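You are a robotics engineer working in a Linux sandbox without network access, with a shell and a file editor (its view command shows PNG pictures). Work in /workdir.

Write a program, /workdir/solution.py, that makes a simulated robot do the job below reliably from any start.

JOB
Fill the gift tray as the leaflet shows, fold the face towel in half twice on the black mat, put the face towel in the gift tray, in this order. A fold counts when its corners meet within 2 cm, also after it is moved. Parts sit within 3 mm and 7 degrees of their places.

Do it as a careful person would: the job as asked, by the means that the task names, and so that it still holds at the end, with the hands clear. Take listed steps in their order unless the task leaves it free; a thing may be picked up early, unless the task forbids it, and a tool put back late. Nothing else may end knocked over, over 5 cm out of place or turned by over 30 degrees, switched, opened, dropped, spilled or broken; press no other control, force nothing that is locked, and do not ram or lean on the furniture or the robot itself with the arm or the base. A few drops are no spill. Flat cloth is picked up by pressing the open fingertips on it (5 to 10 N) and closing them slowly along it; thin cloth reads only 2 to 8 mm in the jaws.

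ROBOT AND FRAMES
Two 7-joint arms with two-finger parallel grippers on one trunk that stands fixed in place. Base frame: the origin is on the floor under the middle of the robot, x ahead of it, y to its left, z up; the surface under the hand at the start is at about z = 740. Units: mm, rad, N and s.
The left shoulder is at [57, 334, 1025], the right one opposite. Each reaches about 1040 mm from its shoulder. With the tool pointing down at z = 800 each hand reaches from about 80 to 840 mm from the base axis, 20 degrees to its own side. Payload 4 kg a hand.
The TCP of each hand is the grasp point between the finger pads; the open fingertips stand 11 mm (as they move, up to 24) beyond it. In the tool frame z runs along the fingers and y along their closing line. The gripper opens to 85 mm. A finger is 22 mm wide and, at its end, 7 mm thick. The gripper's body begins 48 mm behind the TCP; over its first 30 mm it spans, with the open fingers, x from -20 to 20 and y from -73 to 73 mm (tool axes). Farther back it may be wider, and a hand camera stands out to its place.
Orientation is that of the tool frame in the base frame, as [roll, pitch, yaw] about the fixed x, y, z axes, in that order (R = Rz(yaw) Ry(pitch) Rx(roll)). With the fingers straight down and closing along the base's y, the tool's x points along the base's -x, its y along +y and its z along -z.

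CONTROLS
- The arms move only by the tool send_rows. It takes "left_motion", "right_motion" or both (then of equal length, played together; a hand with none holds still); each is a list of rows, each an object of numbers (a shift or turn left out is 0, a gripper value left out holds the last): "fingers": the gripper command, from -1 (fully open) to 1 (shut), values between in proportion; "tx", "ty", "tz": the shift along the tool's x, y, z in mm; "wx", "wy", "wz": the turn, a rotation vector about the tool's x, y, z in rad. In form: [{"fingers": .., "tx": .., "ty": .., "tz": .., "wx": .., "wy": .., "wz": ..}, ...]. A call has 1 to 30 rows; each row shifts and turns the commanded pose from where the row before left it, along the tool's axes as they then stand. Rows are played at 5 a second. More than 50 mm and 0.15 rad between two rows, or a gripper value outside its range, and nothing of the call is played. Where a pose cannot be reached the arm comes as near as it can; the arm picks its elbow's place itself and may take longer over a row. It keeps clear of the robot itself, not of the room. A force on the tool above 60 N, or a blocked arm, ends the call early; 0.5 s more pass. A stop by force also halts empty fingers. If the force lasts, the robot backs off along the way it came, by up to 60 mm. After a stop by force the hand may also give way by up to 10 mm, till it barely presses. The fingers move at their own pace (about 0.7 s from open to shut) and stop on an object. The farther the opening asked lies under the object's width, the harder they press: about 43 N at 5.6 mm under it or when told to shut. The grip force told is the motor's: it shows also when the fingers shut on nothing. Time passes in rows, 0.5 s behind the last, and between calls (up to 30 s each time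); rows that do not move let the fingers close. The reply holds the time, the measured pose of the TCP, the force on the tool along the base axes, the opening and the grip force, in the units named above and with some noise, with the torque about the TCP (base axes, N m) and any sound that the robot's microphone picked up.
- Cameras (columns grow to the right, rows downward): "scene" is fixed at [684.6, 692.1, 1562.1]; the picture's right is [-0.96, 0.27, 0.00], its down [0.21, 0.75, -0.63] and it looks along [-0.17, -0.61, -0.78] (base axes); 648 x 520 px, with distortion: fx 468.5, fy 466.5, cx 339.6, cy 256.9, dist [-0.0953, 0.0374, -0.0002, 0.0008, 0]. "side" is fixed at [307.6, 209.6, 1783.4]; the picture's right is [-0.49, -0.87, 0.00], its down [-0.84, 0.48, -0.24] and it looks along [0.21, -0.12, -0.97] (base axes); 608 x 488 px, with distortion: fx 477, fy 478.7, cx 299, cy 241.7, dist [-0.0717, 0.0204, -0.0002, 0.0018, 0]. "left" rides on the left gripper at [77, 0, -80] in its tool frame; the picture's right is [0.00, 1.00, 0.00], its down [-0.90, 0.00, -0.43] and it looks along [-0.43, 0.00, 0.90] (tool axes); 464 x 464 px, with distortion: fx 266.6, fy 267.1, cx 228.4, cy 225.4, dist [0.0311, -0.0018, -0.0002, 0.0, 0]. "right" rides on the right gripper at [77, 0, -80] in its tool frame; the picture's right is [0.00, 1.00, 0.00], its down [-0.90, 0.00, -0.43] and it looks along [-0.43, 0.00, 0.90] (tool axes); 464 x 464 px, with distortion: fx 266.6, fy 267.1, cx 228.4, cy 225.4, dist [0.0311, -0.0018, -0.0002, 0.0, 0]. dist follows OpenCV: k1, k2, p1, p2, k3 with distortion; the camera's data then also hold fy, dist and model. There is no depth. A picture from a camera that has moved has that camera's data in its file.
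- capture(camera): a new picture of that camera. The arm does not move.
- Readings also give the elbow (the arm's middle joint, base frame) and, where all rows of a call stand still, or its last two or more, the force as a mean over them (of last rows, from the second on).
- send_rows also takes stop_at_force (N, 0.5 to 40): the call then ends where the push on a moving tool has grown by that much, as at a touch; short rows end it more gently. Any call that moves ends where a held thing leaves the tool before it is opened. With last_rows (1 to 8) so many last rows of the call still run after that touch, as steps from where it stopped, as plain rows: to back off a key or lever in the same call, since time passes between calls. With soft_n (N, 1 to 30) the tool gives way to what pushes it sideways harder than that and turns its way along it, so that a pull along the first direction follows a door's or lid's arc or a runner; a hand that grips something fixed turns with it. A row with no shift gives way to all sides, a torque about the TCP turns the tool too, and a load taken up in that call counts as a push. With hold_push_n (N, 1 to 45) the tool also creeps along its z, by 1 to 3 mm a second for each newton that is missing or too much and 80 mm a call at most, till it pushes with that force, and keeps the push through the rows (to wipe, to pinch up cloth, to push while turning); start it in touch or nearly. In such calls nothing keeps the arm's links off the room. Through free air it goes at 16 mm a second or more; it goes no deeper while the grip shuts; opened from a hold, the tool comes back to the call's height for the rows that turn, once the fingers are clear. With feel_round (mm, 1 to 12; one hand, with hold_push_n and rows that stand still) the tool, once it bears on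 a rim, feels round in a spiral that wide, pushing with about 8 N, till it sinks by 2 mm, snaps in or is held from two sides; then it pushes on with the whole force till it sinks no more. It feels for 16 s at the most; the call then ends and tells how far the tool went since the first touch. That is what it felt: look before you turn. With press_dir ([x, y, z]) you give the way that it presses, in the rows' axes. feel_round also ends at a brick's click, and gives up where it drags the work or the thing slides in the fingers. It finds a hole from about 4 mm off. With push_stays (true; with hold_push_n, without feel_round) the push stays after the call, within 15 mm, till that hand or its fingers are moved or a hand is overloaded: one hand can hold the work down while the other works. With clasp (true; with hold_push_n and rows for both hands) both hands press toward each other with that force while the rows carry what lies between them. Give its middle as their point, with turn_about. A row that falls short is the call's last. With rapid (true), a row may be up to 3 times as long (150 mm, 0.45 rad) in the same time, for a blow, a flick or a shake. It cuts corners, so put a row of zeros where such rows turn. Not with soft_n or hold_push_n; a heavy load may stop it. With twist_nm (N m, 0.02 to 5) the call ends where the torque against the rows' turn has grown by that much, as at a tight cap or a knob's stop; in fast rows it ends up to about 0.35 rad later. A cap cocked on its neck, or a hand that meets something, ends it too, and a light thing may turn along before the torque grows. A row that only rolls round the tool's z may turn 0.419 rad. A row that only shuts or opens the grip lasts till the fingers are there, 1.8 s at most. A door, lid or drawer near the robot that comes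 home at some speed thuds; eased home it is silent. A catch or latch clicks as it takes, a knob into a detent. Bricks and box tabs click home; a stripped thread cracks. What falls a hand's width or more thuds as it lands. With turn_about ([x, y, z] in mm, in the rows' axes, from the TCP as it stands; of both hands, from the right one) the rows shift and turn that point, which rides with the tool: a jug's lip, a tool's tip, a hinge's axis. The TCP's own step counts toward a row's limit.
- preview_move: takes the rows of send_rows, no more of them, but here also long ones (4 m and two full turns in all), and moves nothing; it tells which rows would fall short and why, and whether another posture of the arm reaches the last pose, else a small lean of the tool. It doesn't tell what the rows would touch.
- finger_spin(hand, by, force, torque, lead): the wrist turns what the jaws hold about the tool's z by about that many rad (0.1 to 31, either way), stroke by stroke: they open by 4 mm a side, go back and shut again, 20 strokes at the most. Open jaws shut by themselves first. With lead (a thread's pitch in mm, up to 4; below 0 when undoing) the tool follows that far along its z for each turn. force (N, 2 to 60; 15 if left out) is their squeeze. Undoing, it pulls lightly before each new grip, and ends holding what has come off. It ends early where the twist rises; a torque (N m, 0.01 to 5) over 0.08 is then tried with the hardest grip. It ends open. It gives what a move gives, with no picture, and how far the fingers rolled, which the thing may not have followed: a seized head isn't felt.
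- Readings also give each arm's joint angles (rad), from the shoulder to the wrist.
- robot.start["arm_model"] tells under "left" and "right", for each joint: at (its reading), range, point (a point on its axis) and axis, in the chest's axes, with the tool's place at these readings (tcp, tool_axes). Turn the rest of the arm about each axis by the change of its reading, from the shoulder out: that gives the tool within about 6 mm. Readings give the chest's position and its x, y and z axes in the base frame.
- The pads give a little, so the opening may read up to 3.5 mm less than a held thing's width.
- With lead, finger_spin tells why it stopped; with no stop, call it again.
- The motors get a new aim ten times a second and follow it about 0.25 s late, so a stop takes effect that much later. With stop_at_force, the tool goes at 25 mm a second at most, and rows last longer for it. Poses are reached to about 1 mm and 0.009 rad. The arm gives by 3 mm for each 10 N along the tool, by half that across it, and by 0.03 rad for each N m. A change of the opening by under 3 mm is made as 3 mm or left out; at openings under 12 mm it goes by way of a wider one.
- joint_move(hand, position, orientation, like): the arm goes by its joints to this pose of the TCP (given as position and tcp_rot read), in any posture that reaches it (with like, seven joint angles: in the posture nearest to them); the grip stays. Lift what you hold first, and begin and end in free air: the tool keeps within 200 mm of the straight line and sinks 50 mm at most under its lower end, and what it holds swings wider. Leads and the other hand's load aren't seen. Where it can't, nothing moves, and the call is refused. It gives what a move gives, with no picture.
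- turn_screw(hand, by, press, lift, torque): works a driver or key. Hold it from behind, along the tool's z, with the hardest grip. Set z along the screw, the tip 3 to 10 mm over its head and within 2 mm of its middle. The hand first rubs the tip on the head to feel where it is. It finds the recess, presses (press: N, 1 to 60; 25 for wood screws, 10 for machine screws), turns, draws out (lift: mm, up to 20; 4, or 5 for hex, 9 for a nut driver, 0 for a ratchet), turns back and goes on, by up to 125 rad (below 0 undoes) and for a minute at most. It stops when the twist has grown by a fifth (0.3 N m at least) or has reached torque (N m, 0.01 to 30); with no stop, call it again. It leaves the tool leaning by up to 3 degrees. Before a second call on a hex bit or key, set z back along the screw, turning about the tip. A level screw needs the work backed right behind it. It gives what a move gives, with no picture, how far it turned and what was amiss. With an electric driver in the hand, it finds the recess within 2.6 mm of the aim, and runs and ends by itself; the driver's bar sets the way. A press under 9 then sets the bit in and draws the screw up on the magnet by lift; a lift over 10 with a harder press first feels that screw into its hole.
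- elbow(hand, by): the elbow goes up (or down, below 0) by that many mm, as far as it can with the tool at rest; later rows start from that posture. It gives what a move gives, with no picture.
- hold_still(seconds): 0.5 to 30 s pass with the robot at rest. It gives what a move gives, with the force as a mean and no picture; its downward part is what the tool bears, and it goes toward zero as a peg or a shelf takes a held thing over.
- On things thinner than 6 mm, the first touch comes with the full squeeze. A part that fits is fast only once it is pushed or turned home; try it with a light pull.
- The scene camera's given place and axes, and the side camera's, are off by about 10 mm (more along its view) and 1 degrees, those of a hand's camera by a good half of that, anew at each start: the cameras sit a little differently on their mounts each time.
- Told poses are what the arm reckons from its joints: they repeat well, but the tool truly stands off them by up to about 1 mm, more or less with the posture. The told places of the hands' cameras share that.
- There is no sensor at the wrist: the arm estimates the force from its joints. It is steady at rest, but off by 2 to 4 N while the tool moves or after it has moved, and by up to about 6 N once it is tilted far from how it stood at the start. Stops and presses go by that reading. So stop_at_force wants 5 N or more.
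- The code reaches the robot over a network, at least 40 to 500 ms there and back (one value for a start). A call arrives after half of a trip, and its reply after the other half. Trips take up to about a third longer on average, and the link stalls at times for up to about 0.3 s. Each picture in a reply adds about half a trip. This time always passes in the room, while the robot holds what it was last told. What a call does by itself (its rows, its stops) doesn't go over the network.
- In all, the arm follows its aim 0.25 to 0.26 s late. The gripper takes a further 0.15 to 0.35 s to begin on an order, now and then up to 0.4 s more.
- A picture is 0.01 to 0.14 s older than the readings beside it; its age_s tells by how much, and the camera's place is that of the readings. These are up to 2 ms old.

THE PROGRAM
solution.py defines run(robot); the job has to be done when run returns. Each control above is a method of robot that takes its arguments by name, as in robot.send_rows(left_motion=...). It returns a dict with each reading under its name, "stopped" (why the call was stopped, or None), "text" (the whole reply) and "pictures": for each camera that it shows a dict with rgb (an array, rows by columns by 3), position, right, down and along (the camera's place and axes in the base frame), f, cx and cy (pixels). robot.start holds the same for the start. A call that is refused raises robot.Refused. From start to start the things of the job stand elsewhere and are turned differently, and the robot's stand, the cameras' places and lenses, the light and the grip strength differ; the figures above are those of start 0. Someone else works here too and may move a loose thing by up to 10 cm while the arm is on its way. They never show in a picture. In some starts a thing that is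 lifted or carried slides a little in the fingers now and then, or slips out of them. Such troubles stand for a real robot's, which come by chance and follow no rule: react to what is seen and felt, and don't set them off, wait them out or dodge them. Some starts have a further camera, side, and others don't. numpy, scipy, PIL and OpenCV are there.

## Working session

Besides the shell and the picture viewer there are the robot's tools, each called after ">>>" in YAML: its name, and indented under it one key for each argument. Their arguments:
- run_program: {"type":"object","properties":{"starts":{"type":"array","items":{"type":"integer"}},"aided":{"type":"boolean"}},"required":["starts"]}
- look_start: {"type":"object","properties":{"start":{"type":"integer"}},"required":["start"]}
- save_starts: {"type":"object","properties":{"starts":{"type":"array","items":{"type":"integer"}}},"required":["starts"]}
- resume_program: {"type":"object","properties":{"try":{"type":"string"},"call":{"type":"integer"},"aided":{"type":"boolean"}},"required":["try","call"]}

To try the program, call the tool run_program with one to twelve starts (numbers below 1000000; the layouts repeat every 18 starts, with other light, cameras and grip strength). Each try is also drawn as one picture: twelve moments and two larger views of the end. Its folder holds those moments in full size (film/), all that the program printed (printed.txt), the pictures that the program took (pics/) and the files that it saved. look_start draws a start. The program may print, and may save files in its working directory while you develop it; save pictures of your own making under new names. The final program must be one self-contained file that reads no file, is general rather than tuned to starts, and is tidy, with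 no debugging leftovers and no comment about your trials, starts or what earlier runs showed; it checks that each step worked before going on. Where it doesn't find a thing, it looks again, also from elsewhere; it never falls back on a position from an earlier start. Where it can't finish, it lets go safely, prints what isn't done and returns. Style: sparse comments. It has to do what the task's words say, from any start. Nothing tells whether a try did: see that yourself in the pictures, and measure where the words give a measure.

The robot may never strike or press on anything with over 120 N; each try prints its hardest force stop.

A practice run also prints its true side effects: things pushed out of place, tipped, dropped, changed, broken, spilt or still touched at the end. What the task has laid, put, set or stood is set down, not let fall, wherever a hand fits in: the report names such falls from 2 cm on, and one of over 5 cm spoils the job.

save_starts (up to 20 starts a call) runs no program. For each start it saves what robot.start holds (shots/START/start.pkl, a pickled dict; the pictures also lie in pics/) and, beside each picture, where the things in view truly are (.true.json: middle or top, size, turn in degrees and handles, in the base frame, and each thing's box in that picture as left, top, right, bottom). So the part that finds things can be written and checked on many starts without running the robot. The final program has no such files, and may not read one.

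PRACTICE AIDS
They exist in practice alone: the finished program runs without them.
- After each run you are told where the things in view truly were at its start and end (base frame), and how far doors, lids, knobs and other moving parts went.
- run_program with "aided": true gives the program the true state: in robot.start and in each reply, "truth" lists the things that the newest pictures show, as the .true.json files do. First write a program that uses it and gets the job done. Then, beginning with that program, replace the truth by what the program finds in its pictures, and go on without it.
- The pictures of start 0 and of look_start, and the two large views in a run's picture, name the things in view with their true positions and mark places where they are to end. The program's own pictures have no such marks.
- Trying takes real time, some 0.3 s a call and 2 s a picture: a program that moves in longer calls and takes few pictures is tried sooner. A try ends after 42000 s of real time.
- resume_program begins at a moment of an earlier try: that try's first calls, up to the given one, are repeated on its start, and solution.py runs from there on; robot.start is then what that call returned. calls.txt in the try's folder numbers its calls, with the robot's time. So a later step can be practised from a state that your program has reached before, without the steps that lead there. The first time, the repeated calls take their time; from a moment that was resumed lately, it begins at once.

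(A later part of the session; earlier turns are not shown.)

>>> run_program:
  starts: [1,3,4,8,9,12]
  aided: true

```text
start 1: the program ran to its end; ended at 996 s after 396 calls; force stops 0; side effects: none; picture: runs/008_start1/film.png
truly, at the start (base frame, mm): gift tray middle [627.0, -392.0, 755.0], turned -93.0 degrees; face cream jar middle [612.0, 232.0, 762.0], turned -157.0 degrees; serum bottle middle [798.0, 262.0, 784.0], turned -156.0 degrees; wrapped soap middle [728.0, 224.0, 765.0], turned 98.0 degrees; lip balm middle [519.0, 206.0, 773.0], turned -70.0 degrees; roll-on perfume middle [757.0, 167.0, 780.0], turned -138.0 degrees; face towel middle [545.0, 12.0, 760.0], its own corners [[479.0, -6.0, 745.0], [544.0, -93.0, 747.0], [674.0, 88.0, 747.0], [426.0, 71.0, 747.0]], 36% lying open; black mat top [575.0, -20.0, 742.0], turned 90.0 degrees; gift tray top [594.0, -390.0, 745.0], turned 87.0 degrees; saddle hook middle [506.0, 475.0, 771.0], turned -90.0 degrees; notched bar middle [430.0, 675.0, 749.0], turned -90.0 degrees; saddle hook middle [506.0, 430.0, 771.0], turned -90.0 degrees; hook rack sign middle [495.0, 675.0, 766.0], turned -90.0 degrees; saddle hook middle [506.0, 385.0, 771.0], turned -90.0 degrees; hook holder middle [527.0, 430.0, 760.0], turned -90.0 degrees; yellow nail polish middle [506.0, -555.0, 774.0], turned -90.0 degrees
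truly, at the end (base frame, mm): gift tray middle [626.0, -392.0, 755.0], turned -93.0 degrees; face cream jar middle [747.0, -332.0, 774.0], turned -18.0 degrees; serum bottle middle [882.0, 294.0, 754.0], turned -69.0 degrees; wrapped soap middle [744.0, -407.0, 777.0], turned 87.0 degrees; lip balm middle [745.0, -376.0, 785.0], turned 60.0 degrees; roll-on perfume middle [742.0, -438.0, 792.0], turned -14.0 degrees; face towel middle [545.0, 12.0, 760.0], its own corners [[479.0, -6.0, 745.0], [544.0, -93.0, 747.0], [674.0, 88.0, 747.0], [426.0, 71.0, 747.0]], 36% lying open; black mat top [575.0, -20.0, 742.0], turned 90.0 degrees; gift tray top [593.0, -390.0, 745.0], turned 87.0 degrees; rack post middle [655.0, 405.0, 818.0], turned 90.0 degrees; blue nail polish middle [572.0, -555.0, 774.0], turned -90.0 degrees; beige foundation bottle middle [638.0, -555.0, 776.0], turned -90.0 degrees; rack post middle [655.0, 475.0, 818.0], turned 90.0 degrees; yellow nail polish middle [506.0, -555.0, 774.0], turned -90.0 degrees; cream foundation bottle middle [704.0, -555.0, 776.0], turned -90.0 degrees; lipstick cap middle [440.0, -555.0, 760.0], turned 90.0 degrees
wrapped soap: it does not sit in its pocket
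serum bottle: it slipped out of the fingers
serum bottle: it is not to be seen
serum bottle: it is not to be seen
serum bottle: neither hand can get at it
serum bottle: neither hand can get at it
serum bottle: neither hand can get at it
serum bottle: neither hand can get at it
serum bottle: neither hand can get at it
serum bottle: neither hand can get at it
Not done: the serum bottle is not in its pocket

start 3: the program ran to its end; ended at 1056 s after 541 calls; force stops 0; side effects: none; picture: runs/008_start3/film.png
truly, at the start (base frame, mm): gift tray middle [522.0, -100.0, 757.0], turned 176.0 degrees; face cream jar middle [550.0, 367.0, 762.0], turned 24.0 degrees; serum bottle middle [709.0, 163.0, 784.0], turned -111.0 degrees; wrapped soap middle [411.0, 393.0, 765.0], turned -135.0 degrees; lip balm middle [492.0, 439.0, 773.0], turned 109.0 degrees; roll-on perfume middle [660.0, 388.0, 780.0], turned -154.0 degrees; face towel middle [542.0, 227.0, 764.0], its own corners [[480.0, 208.0, 745.0], [559.0, 125.0, 747.0], [629.0, 344.0, 746.0], [463.0, 192.0, 790.0]], 30% lying open; black mat top [525.0, 130.0, 742.0], turned 90.0 degrees; gift tray top [524.0, -67.0, 747.0], turned -4.0 degrees; saddle hook middle [456.0, 535.0, 771.0], turned -90.0 degrees; rack post middle [605.0, 555.0, 818.0], turned 90.0 degrees; saddle hook middle [456.0, 580.0, 771.0], turned -90.0 degrees; hook holder middle [478.0, 580.0, 760.0], turned -90.0 degrees; yellow nail polish middle [456.0, -405.0, 774.0], turned -90.0 degrees; rack post middle [605.0, 625.0, 818.0], turned 90.0 degrees; blue nail polish middle [522.0, -405.0, 774.0], turned -90.0 degrees
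truly, at the end (base frame, mm): gift tray middle [522.0, -100.0, 757.0], turned 176.0 degrees; face cream jar middle [581.0, -222.0, 774.0], turned 35.0 degrees; serum bottle middle [396.0, 141.0, 786.0], turned 21.0 degrees; wrapped soap middle [506.0, -218.0, 777.0], turned 176.0 degrees; lip balm middle [537.0, -220.0, 786.0], turned 120.0 degrees; roll-on perfume middle [475.0, -216.0, 792.0], turned -143.0 degrees; face towel middle [542.0, 227.0, 764.0], its own corners [[480.0, 208.0, 745.0], [559.0, 125.0, 747.0], [629.0, 344.0, 746.0], [463.0, 192.0, 790.0]], 30% lying open; black mat top [525.0, 130.0, 742.0], turned 90.0 degrees; gift tray top [524.0, -68.0, 747.0], turned -4.0 degrees; saddle hook middle [456.0, 535.0, 771.0], turned -90.0 degrees; saddle hook middle [456.0, 580.0, 771.0], turned -90.0 degrees; rack post middle [605.0, 555.0, 818.0], turned 90.0 degrees; hook holder middle [478.0, 580.0, 760.0], turned -90.0 degrees; hook rack base middle [565.0, 825.0, 751.0], turned -90.0 degrees
serum bottle: the tray does not stay in its place
serum bottle: the tray does not stay in its place
serum bottle: the tray does not stay in its place
serum bottle: the tray does not stay in its place
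serum bottle: the tray does not stay in its place
serum bottle: the tray does not stay in its place
serum bottle: the tray does not stay in its place
serum bottle: the tray does not stay in its place
serum bottle: the tray does not stay in its place
Not done: the serum bottle is not in its pocket

start 4: the program ran to its end; ended at 924 s after 481 calls; force stops 0; side effects: none; picture: runs/008_start4/film.png
truly, at the start (base frame, mm): gift tray middle [593.0, -261.0, 755.0], turned 86.0 degrees; face cream jar middle [729.0, 394.0, 762.0], turned -72.0 degrees; serum bottle middle [526.0, 377.0, 784.0], turned -140.0 degrees; wrapped soap middle [459.0, 387.0, 765.0], turned -97.0 degrees; lip balm middle [574.0, 370.0, 773.0], turned 128.0 degrees; roll-on perfume middle [619.0, 383.0, 780.0], turned -17.0 degrees; face towel middle [605.0, 156.0, 762.0], its own corners [[529.0, 155.0, 745.0], [593.0, 57.0, 747.0], [725.0, 237.0, 745.0], [512.0, 150.0, 764.0]], 30% lying open; black mat top [575.0, 130.0, 742.0], turned 90.0 degrees; gift tray top [625.0, -263.0, 745.0], turned -94.0 degrees; saddle hook middle [506.0, 535.0, 771.0], turned -90.0 degrees; saddle hook middle [506.0, 580.0, 771.0], turned -90.0 degrees; lipstick cap middle [440.0, -405.0, 760.0], turned 90.0 degrees; rack post middle [655.0, 555.0, 818.0], turned 90.0 degrees; yellow nail polish middle [506.0, -405.0, 774.0], turned -90.0 degrees; hook holder middle [527.0, 580.0, 760.0], turned -90.0 degrees; blue nail polish middle [572.0, -405.0, 774.0], turned -90.0 degrees
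truly, at the end (base frame, mm): gift tray middle [591.0, -261.0, 755.0], turned 86.0 degrees; face cream jar middle [469.0, -321.0, 774.0], turned -122.0 degrees; serum bottle middle [527.0, -119.0, 754.0], turned -14.0 degrees; wrapped soap middle [473.0, -245.0, 777.0], turned -93.0 degrees; lip balm middle [472.0, -277.0, 785.0], turned 64.0 degrees; roll-on perfume middle [475.0, -214.0, 792.0], turned -81.0 degrees; face towel middle [605.0, 156.0, 762.0], its own corners [[529.0, 155.0, 745.0], [593.0, 57.0, 747.0], [725.0, 237.0, 745.0], [512.0, 150.0, 764.0]], 30% lying open; black mat top [575.0, 130.0, 742.0], turned 90.0 degrees; gift tray top [623.0, -263.0, 745.0], turned -94.0 degrees; blue nail polish middle [572.0, -405.0, 774.0], turned -90.0 degrees; beige foundation bottle middle [638.0, -405.0, 776.0], turned -90.0 degrees; yellow nail polish middle [506.0, -405.0, 774.0], turned -90.0 degrees; cream foundation bottle middle [704.0, -405.0, 776.0], turned -90.0 degrees; lipstick cap middle [440.0, -405.0, 760.0], turned 90.0 degrees; teal nail polish middle [572.0, -470.0, 774.0], turned -90.0 degrees; green nail polish middle [638.0, -470.0, 774.0], turned -90.0 degrees
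face cream jar: the fingers did not close on it
wrapped soap: it does not sit in its pocket
wrapped soap: it does not sit in its pocket
serum bottle: it slipped out of the fingers
serum bottle: it is not to be seen
serum bottle: it is not to be seen
serum bottle: it is not to be seen
serum bottle: the tray does not stay in its place
serum bottle: the tray does not stay in its place
serum bottle: it slipped out of the fingers
serum bottle: neither hand can get at it
serum bottle: neither hand can get at it
Not done: the serum bottle is not in its pocket

start 8: the program ran to its end; ended at 387 s after 247 calls; force stops 0; side effects: none; picture: runs/008_start8/film.png
truly, at the start (base frame, mm): gift tray middle [439.0, -332.0, 756.0], turned -107.0 degrees; face cream jar middle [380.0, 269.0, 762.0], turned 27.0 degrees; serum bottle middle [616.0, 120.0, 784.0], turned 11.0 degrees; wrapped soap middle [568.0, 266.0, 765.0], turned 100.0 degrees; lip balm middle [448.0, 246.0, 773.0], turned 132.0 degrees; roll-on perfume middle [303.0, 209.0, 780.0], turned 67.0 degrees; face towel middle [440.0, 45.0, 761.0], its own corners [[374.0, 8.0, 745.0], [475.0, -53.0, 748.0], [513.0, 172.0, 746.0], [347.0, 8.0, 768.0]], 31% lying open; black mat top [425.0, -20.0, 742.0], turned 90.0 degrees; gift tray top [408.0, -323.0, 746.0], turned 73.0 degrees; rack post middle [505.0, 405.0, 818.0], turned 90.0 degrees; gift tray leaflet middle [754.0, -2.0, 873.0], turned -92.0 degrees; saddle hook middle [356.0, 385.0, 771.0], turned -90.0 degrees; rack post middle [505.0, 475.0, 818.0], turned 90.0 degrees; saddle hook middle [356.0, 430.0, 771.0], turned -90.0 degrees; beige foundation bottle middle [488.0, -555.0, 776.0], turned -90.0 degrees; blue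 nail polish middle [422.0, -555.0, 774.0], turned -90.0 degrees
truly, at the end (base frame, mm): gift tray middle [439.0, -332.0, 757.0], turned -107.0 degrees; face cream jar middle [572.0, -303.0, 774.0], turned 130.0 degrees; serum bottle middle [616.0, 120.0, 784.0], turned 11.0 degrees; wrapped soap middle [549.0, -374.0, 777.0], turned -107.0 degrees; lip balm middle [559.0, -345.0, 786.0], turned -125.0 degrees; roll-on perfume middle [303.0, 209.0, 780.0], turned 67.0 degrees; face towel middle [440.0, 45.0, 761.0], its own corners [[374.0, 8.0, 745.0], [475.0, -53.0, 748.0], [513.0, 172.0, 746.0], [347.0, 8.0, 768.0]], 31% lying open; black mat top [425.0, -20.0, 742.0], turned 90.0 degrees; gift tray top [408.0, -323.0, 747.0], turned 73.0 degrees; rack post middle [505.0, 405.0, 818.0], turned 90.0 degrees; gift tray leaflet middle [754.0, -2.0, 873.0], turned -92.0 degrees; rack post middle [505.0, 475.0, 818.0], turned 90.0 degrees; saddle hook middle [356.0, 385.0, 771.0], turned -90.0 degrees; saddle hook middle [356.0, 430.0, 771.0], turned -90.0 degrees; hook holder middle [377.0, 430.0, 760.0], turned -90.0 degrees; saddle hook middle [356.0, 475.0, 771.0], turned -90.0 degrees
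roll-on perfume: it is not to be seen
roll-on perfume: it is not to be seen
roll-on perfume: it is not to be seen
roll-on perfume: it is not to be seen
roll-on perfume: it is not to be seen
roll-on perfume: it is not to be seen
roll-on perfume: it is not to be seen
roll-on perfume: it is not to be seen
roll-on perfume: it is not to be seen
Not done: the roll-on perfume is not in its pocket

start 9: the program ran to its end; ended at 359 s after 207 calls; force stops 0; side effects: none; picture: runs/008_start9/film.png
truly, at the start (base frame, mm): gift tray middle [443.0, -302.0, 755.0], turned 87.0 degrees; face cream jar middle [435.0, 269.0, 762.0], turned 122.0 degrees; serum bottle middle [241.0, 321.0, 784.0], turned -170.0 degrees; wrapped soap middle [234.0, 43.0, 765.0], turned -174.0 degrees; lip balm middle [339.0, 305.0, 773.0], turned -172.0 degrees; roll-on perfume middle [586.0, 323.0, 780.0], turned -89.0 degrees; face towel middle [431.0, 105.0, 762.0], its own corners [[367.0, 90.0, 745.0], [440.0, 3.0, 748.0], [531.0, 211.0, 746.0], [350.0, 79.0, 782.0]], 30% lying open; black mat top [425.0, 30.0, 742.0], turned 90.0 degrees; gift tray top [476.0, -303.0, 745.0], turned -93.0 degrees; rack post middle [505.0, 455.0, 818.0], turned 90.0 degrees; gift tray leaflet middle [762.0, -69.0, 873.0], turned -86.0 degrees; saddle hook middle [356.0, 435.0, 771.0], turned -90.0 degrees; saddle hook middle [356.0, 480.0, 771.0], turned -90.0 degrees; rack post middle [505.0, 525.0, 818.0], turned 90.0 degrees; beige foundation bottle middle [488.0, -505.0, 776.0], turned -90.0 degrees; cream foundation bottle middle [554.0, -505.0, 776.0], turned -90.0 degrees
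truly, at the end (base frame, mm): gift tray middle [443.0, -301.0, 755.0], turned 87.0 degrees; face cream jar middle [322.0, -361.0, 774.0], turned 44.0 degrees; serum bottle middle [241.0, 321.0, 784.0], turned -170.0 degrees; wrapped soap middle [325.0, -287.0, 777.0], turned 87.0 degrees; lip balm middle [324.0, -318.0, 785.0], turned 122.0 degrees; roll-on perfume middle [328.0, -255.0, 792.0], turned -170.0 degrees; face towel middle [431.0, 105.0, 762.0], its own corners [[367.0, 90.0, 745.0], [440.0, 3.0, 748.0], [531.0, 211.0, 746.0], [350.0, 79.0, 782.0]], 30% lying open; black mat top [425.0, 30.0, 742.0], turned 90.0 degrees; gift tray top [476.0, -303.0, 745.0], turned -93.0 degrees; saddle hook middle [356.0, 435.0, 771.0], turned -90.0 degrees; saddle hook middle [356.0, 480.0, 771.0], turned -90.0 degrees; hook holder middle [377.0, 480.0, 760.0], turned -90.0 degrees; saddle hook middle [356.0, 525.0, 771.0], turned -90.0 degrees; blue nail polish middle [422.0, -505.0, 774.0], turned -90.0 degrees; yellow nail polish middle [356.0, -505.0, 774.0], turned -90.0 degrees; rack post middle [505.0, 455.0, 818.0], turned 90.0 degrees
serum bottle: the left hand fell short of its aim
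serum bottle: it is not to be seen
serum bottle: the left hand fell short of its aim
serum bottle: the left hand fell short of its aim
serum bottle: the left hand fell short of its aim
serum bottle: the left hand fell short of its aim
serum bottle: the left hand fell short of its aim
serum bottle: the left hand fell short of its aim
serum bottle: the left hand fell short of its aim
Not done: the serum bottle is not in its pocket

start 12: the program ran to its end; ended at 271 s after 138 calls; force stops 0; side effects: none; picture: runs/008_start12/film.png
truly, at the start (base frame, mm): gift tray middle [400.0, -268.0, 757.0], turned -171.0 degrees; face cream jar middle [485.0, 308.0, 762.0], turned -137.0 degrees; serum bottle middle [298.0, 220.0, 784.0], turned 176.0 degrees; wrapped soap middle [428.0, 223.0, 765.0], turned 134.0 degrees; lip balm middle [673.0, 164.0, 773.0], turned 19.0 degrees; roll-on perfume middle [355.0, 245.0, 780.0], turned -149.0 degrees; face towel middle [414.0, 48.0, 762.0], its own corners [[325.0, 41.0, 745.0], [392.0, -51.0, 747.0], [558.0, 99.0, 751.0], [331.0, 55.0, 781.0]], 32% lying open; black mat top [425.0, -20.0, 742.0], turned 90.0 degrees; gift tray top [395.0, -236.0, 747.0], turned 9.0 degrees; gift tray leaflet middle [776.0, -87.0, 873.0], turned -100.0 degrees; rack post middle [505.0, 405.0, 818.0], turned 90.0 degrees; saddle hook middle [356.0, 385.0, 771.0], turned -90.0 degrees; rack post middle [505.0, 475.0, 818.0], turned 90.0 degrees; saddle hook middle [356.0, 430.0, 771.0], turned -90.0 degrees; hook holder middle [377.0, 430.0, 760.0], turned -90.0 degrees
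truly, at the end (base frame, mm): gift tray middle [400.0, -268.0, 757.0], turned -171.0 degrees; face cream jar middle [483.0, -374.0, 775.0], turned 66.0 degrees; serum bottle middle [298.0, 220.0, 784.0], turned 176.0 degrees; wrapped soap middle [428.0, 223.0, 765.0], turned 134.0 degrees; lip balm middle [350.0, -292.0, 755.0], turned -129.0 degrees; roll-on perfume middle [355.0, 245.0, 780.0], turned -149.0 degrees; face towel middle [414.0, 48.0, 762.0], its own corners [[325.0, 41.0, 745.0], [392.0, -51.0, 747.0], [558.0, 99.0, 751.0], [331.0, 55.0, 781.0]], 32% lying open; black mat top [425.0, -20.0, 742.0], turned 90.0 degrees; gift tray top [394.0, -236.0, 747.0], turned 9.0 degrees; lipstick cap middle [290.0, -555.0, 760.0], turned 90.0 degrees; yellow nail polish middle [356.0, -555.0, 774.0], turned -90.0 degrees; blue nail polish middle [422.0, -555.0, 774.0], turned -90.0 degrees; beige foundation bottle middle [488.0, -555.0, 776.0], turned -90.0 degrees; lipstick cap middle [290.0, -620.0, 760.0], turned 90.0 degrees; lipstick cap middle [356.0, -620.0, 760.0], turned 90.0 degrees; saddle hook middle [356.0, 385.0, 771.0], turned -90.0 degrees
face cream jar: it slipped out of the fingers
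lip balm: it slipped out of the fingers
lip balm: the right hand fell short of its aim
lip balm: the right hand fell short of its aim
lip balm: the right hand fell short of its aim
lip balm: the right hand fell short of its aim
lip balm: the right hand fell short of its aim
lip balm: the right hand fell short of its aim
lip balm: the right hand fell short of its aim
lip balm: the right hand fell short of its aim
Not done: the lip balm is not in its pocket
```

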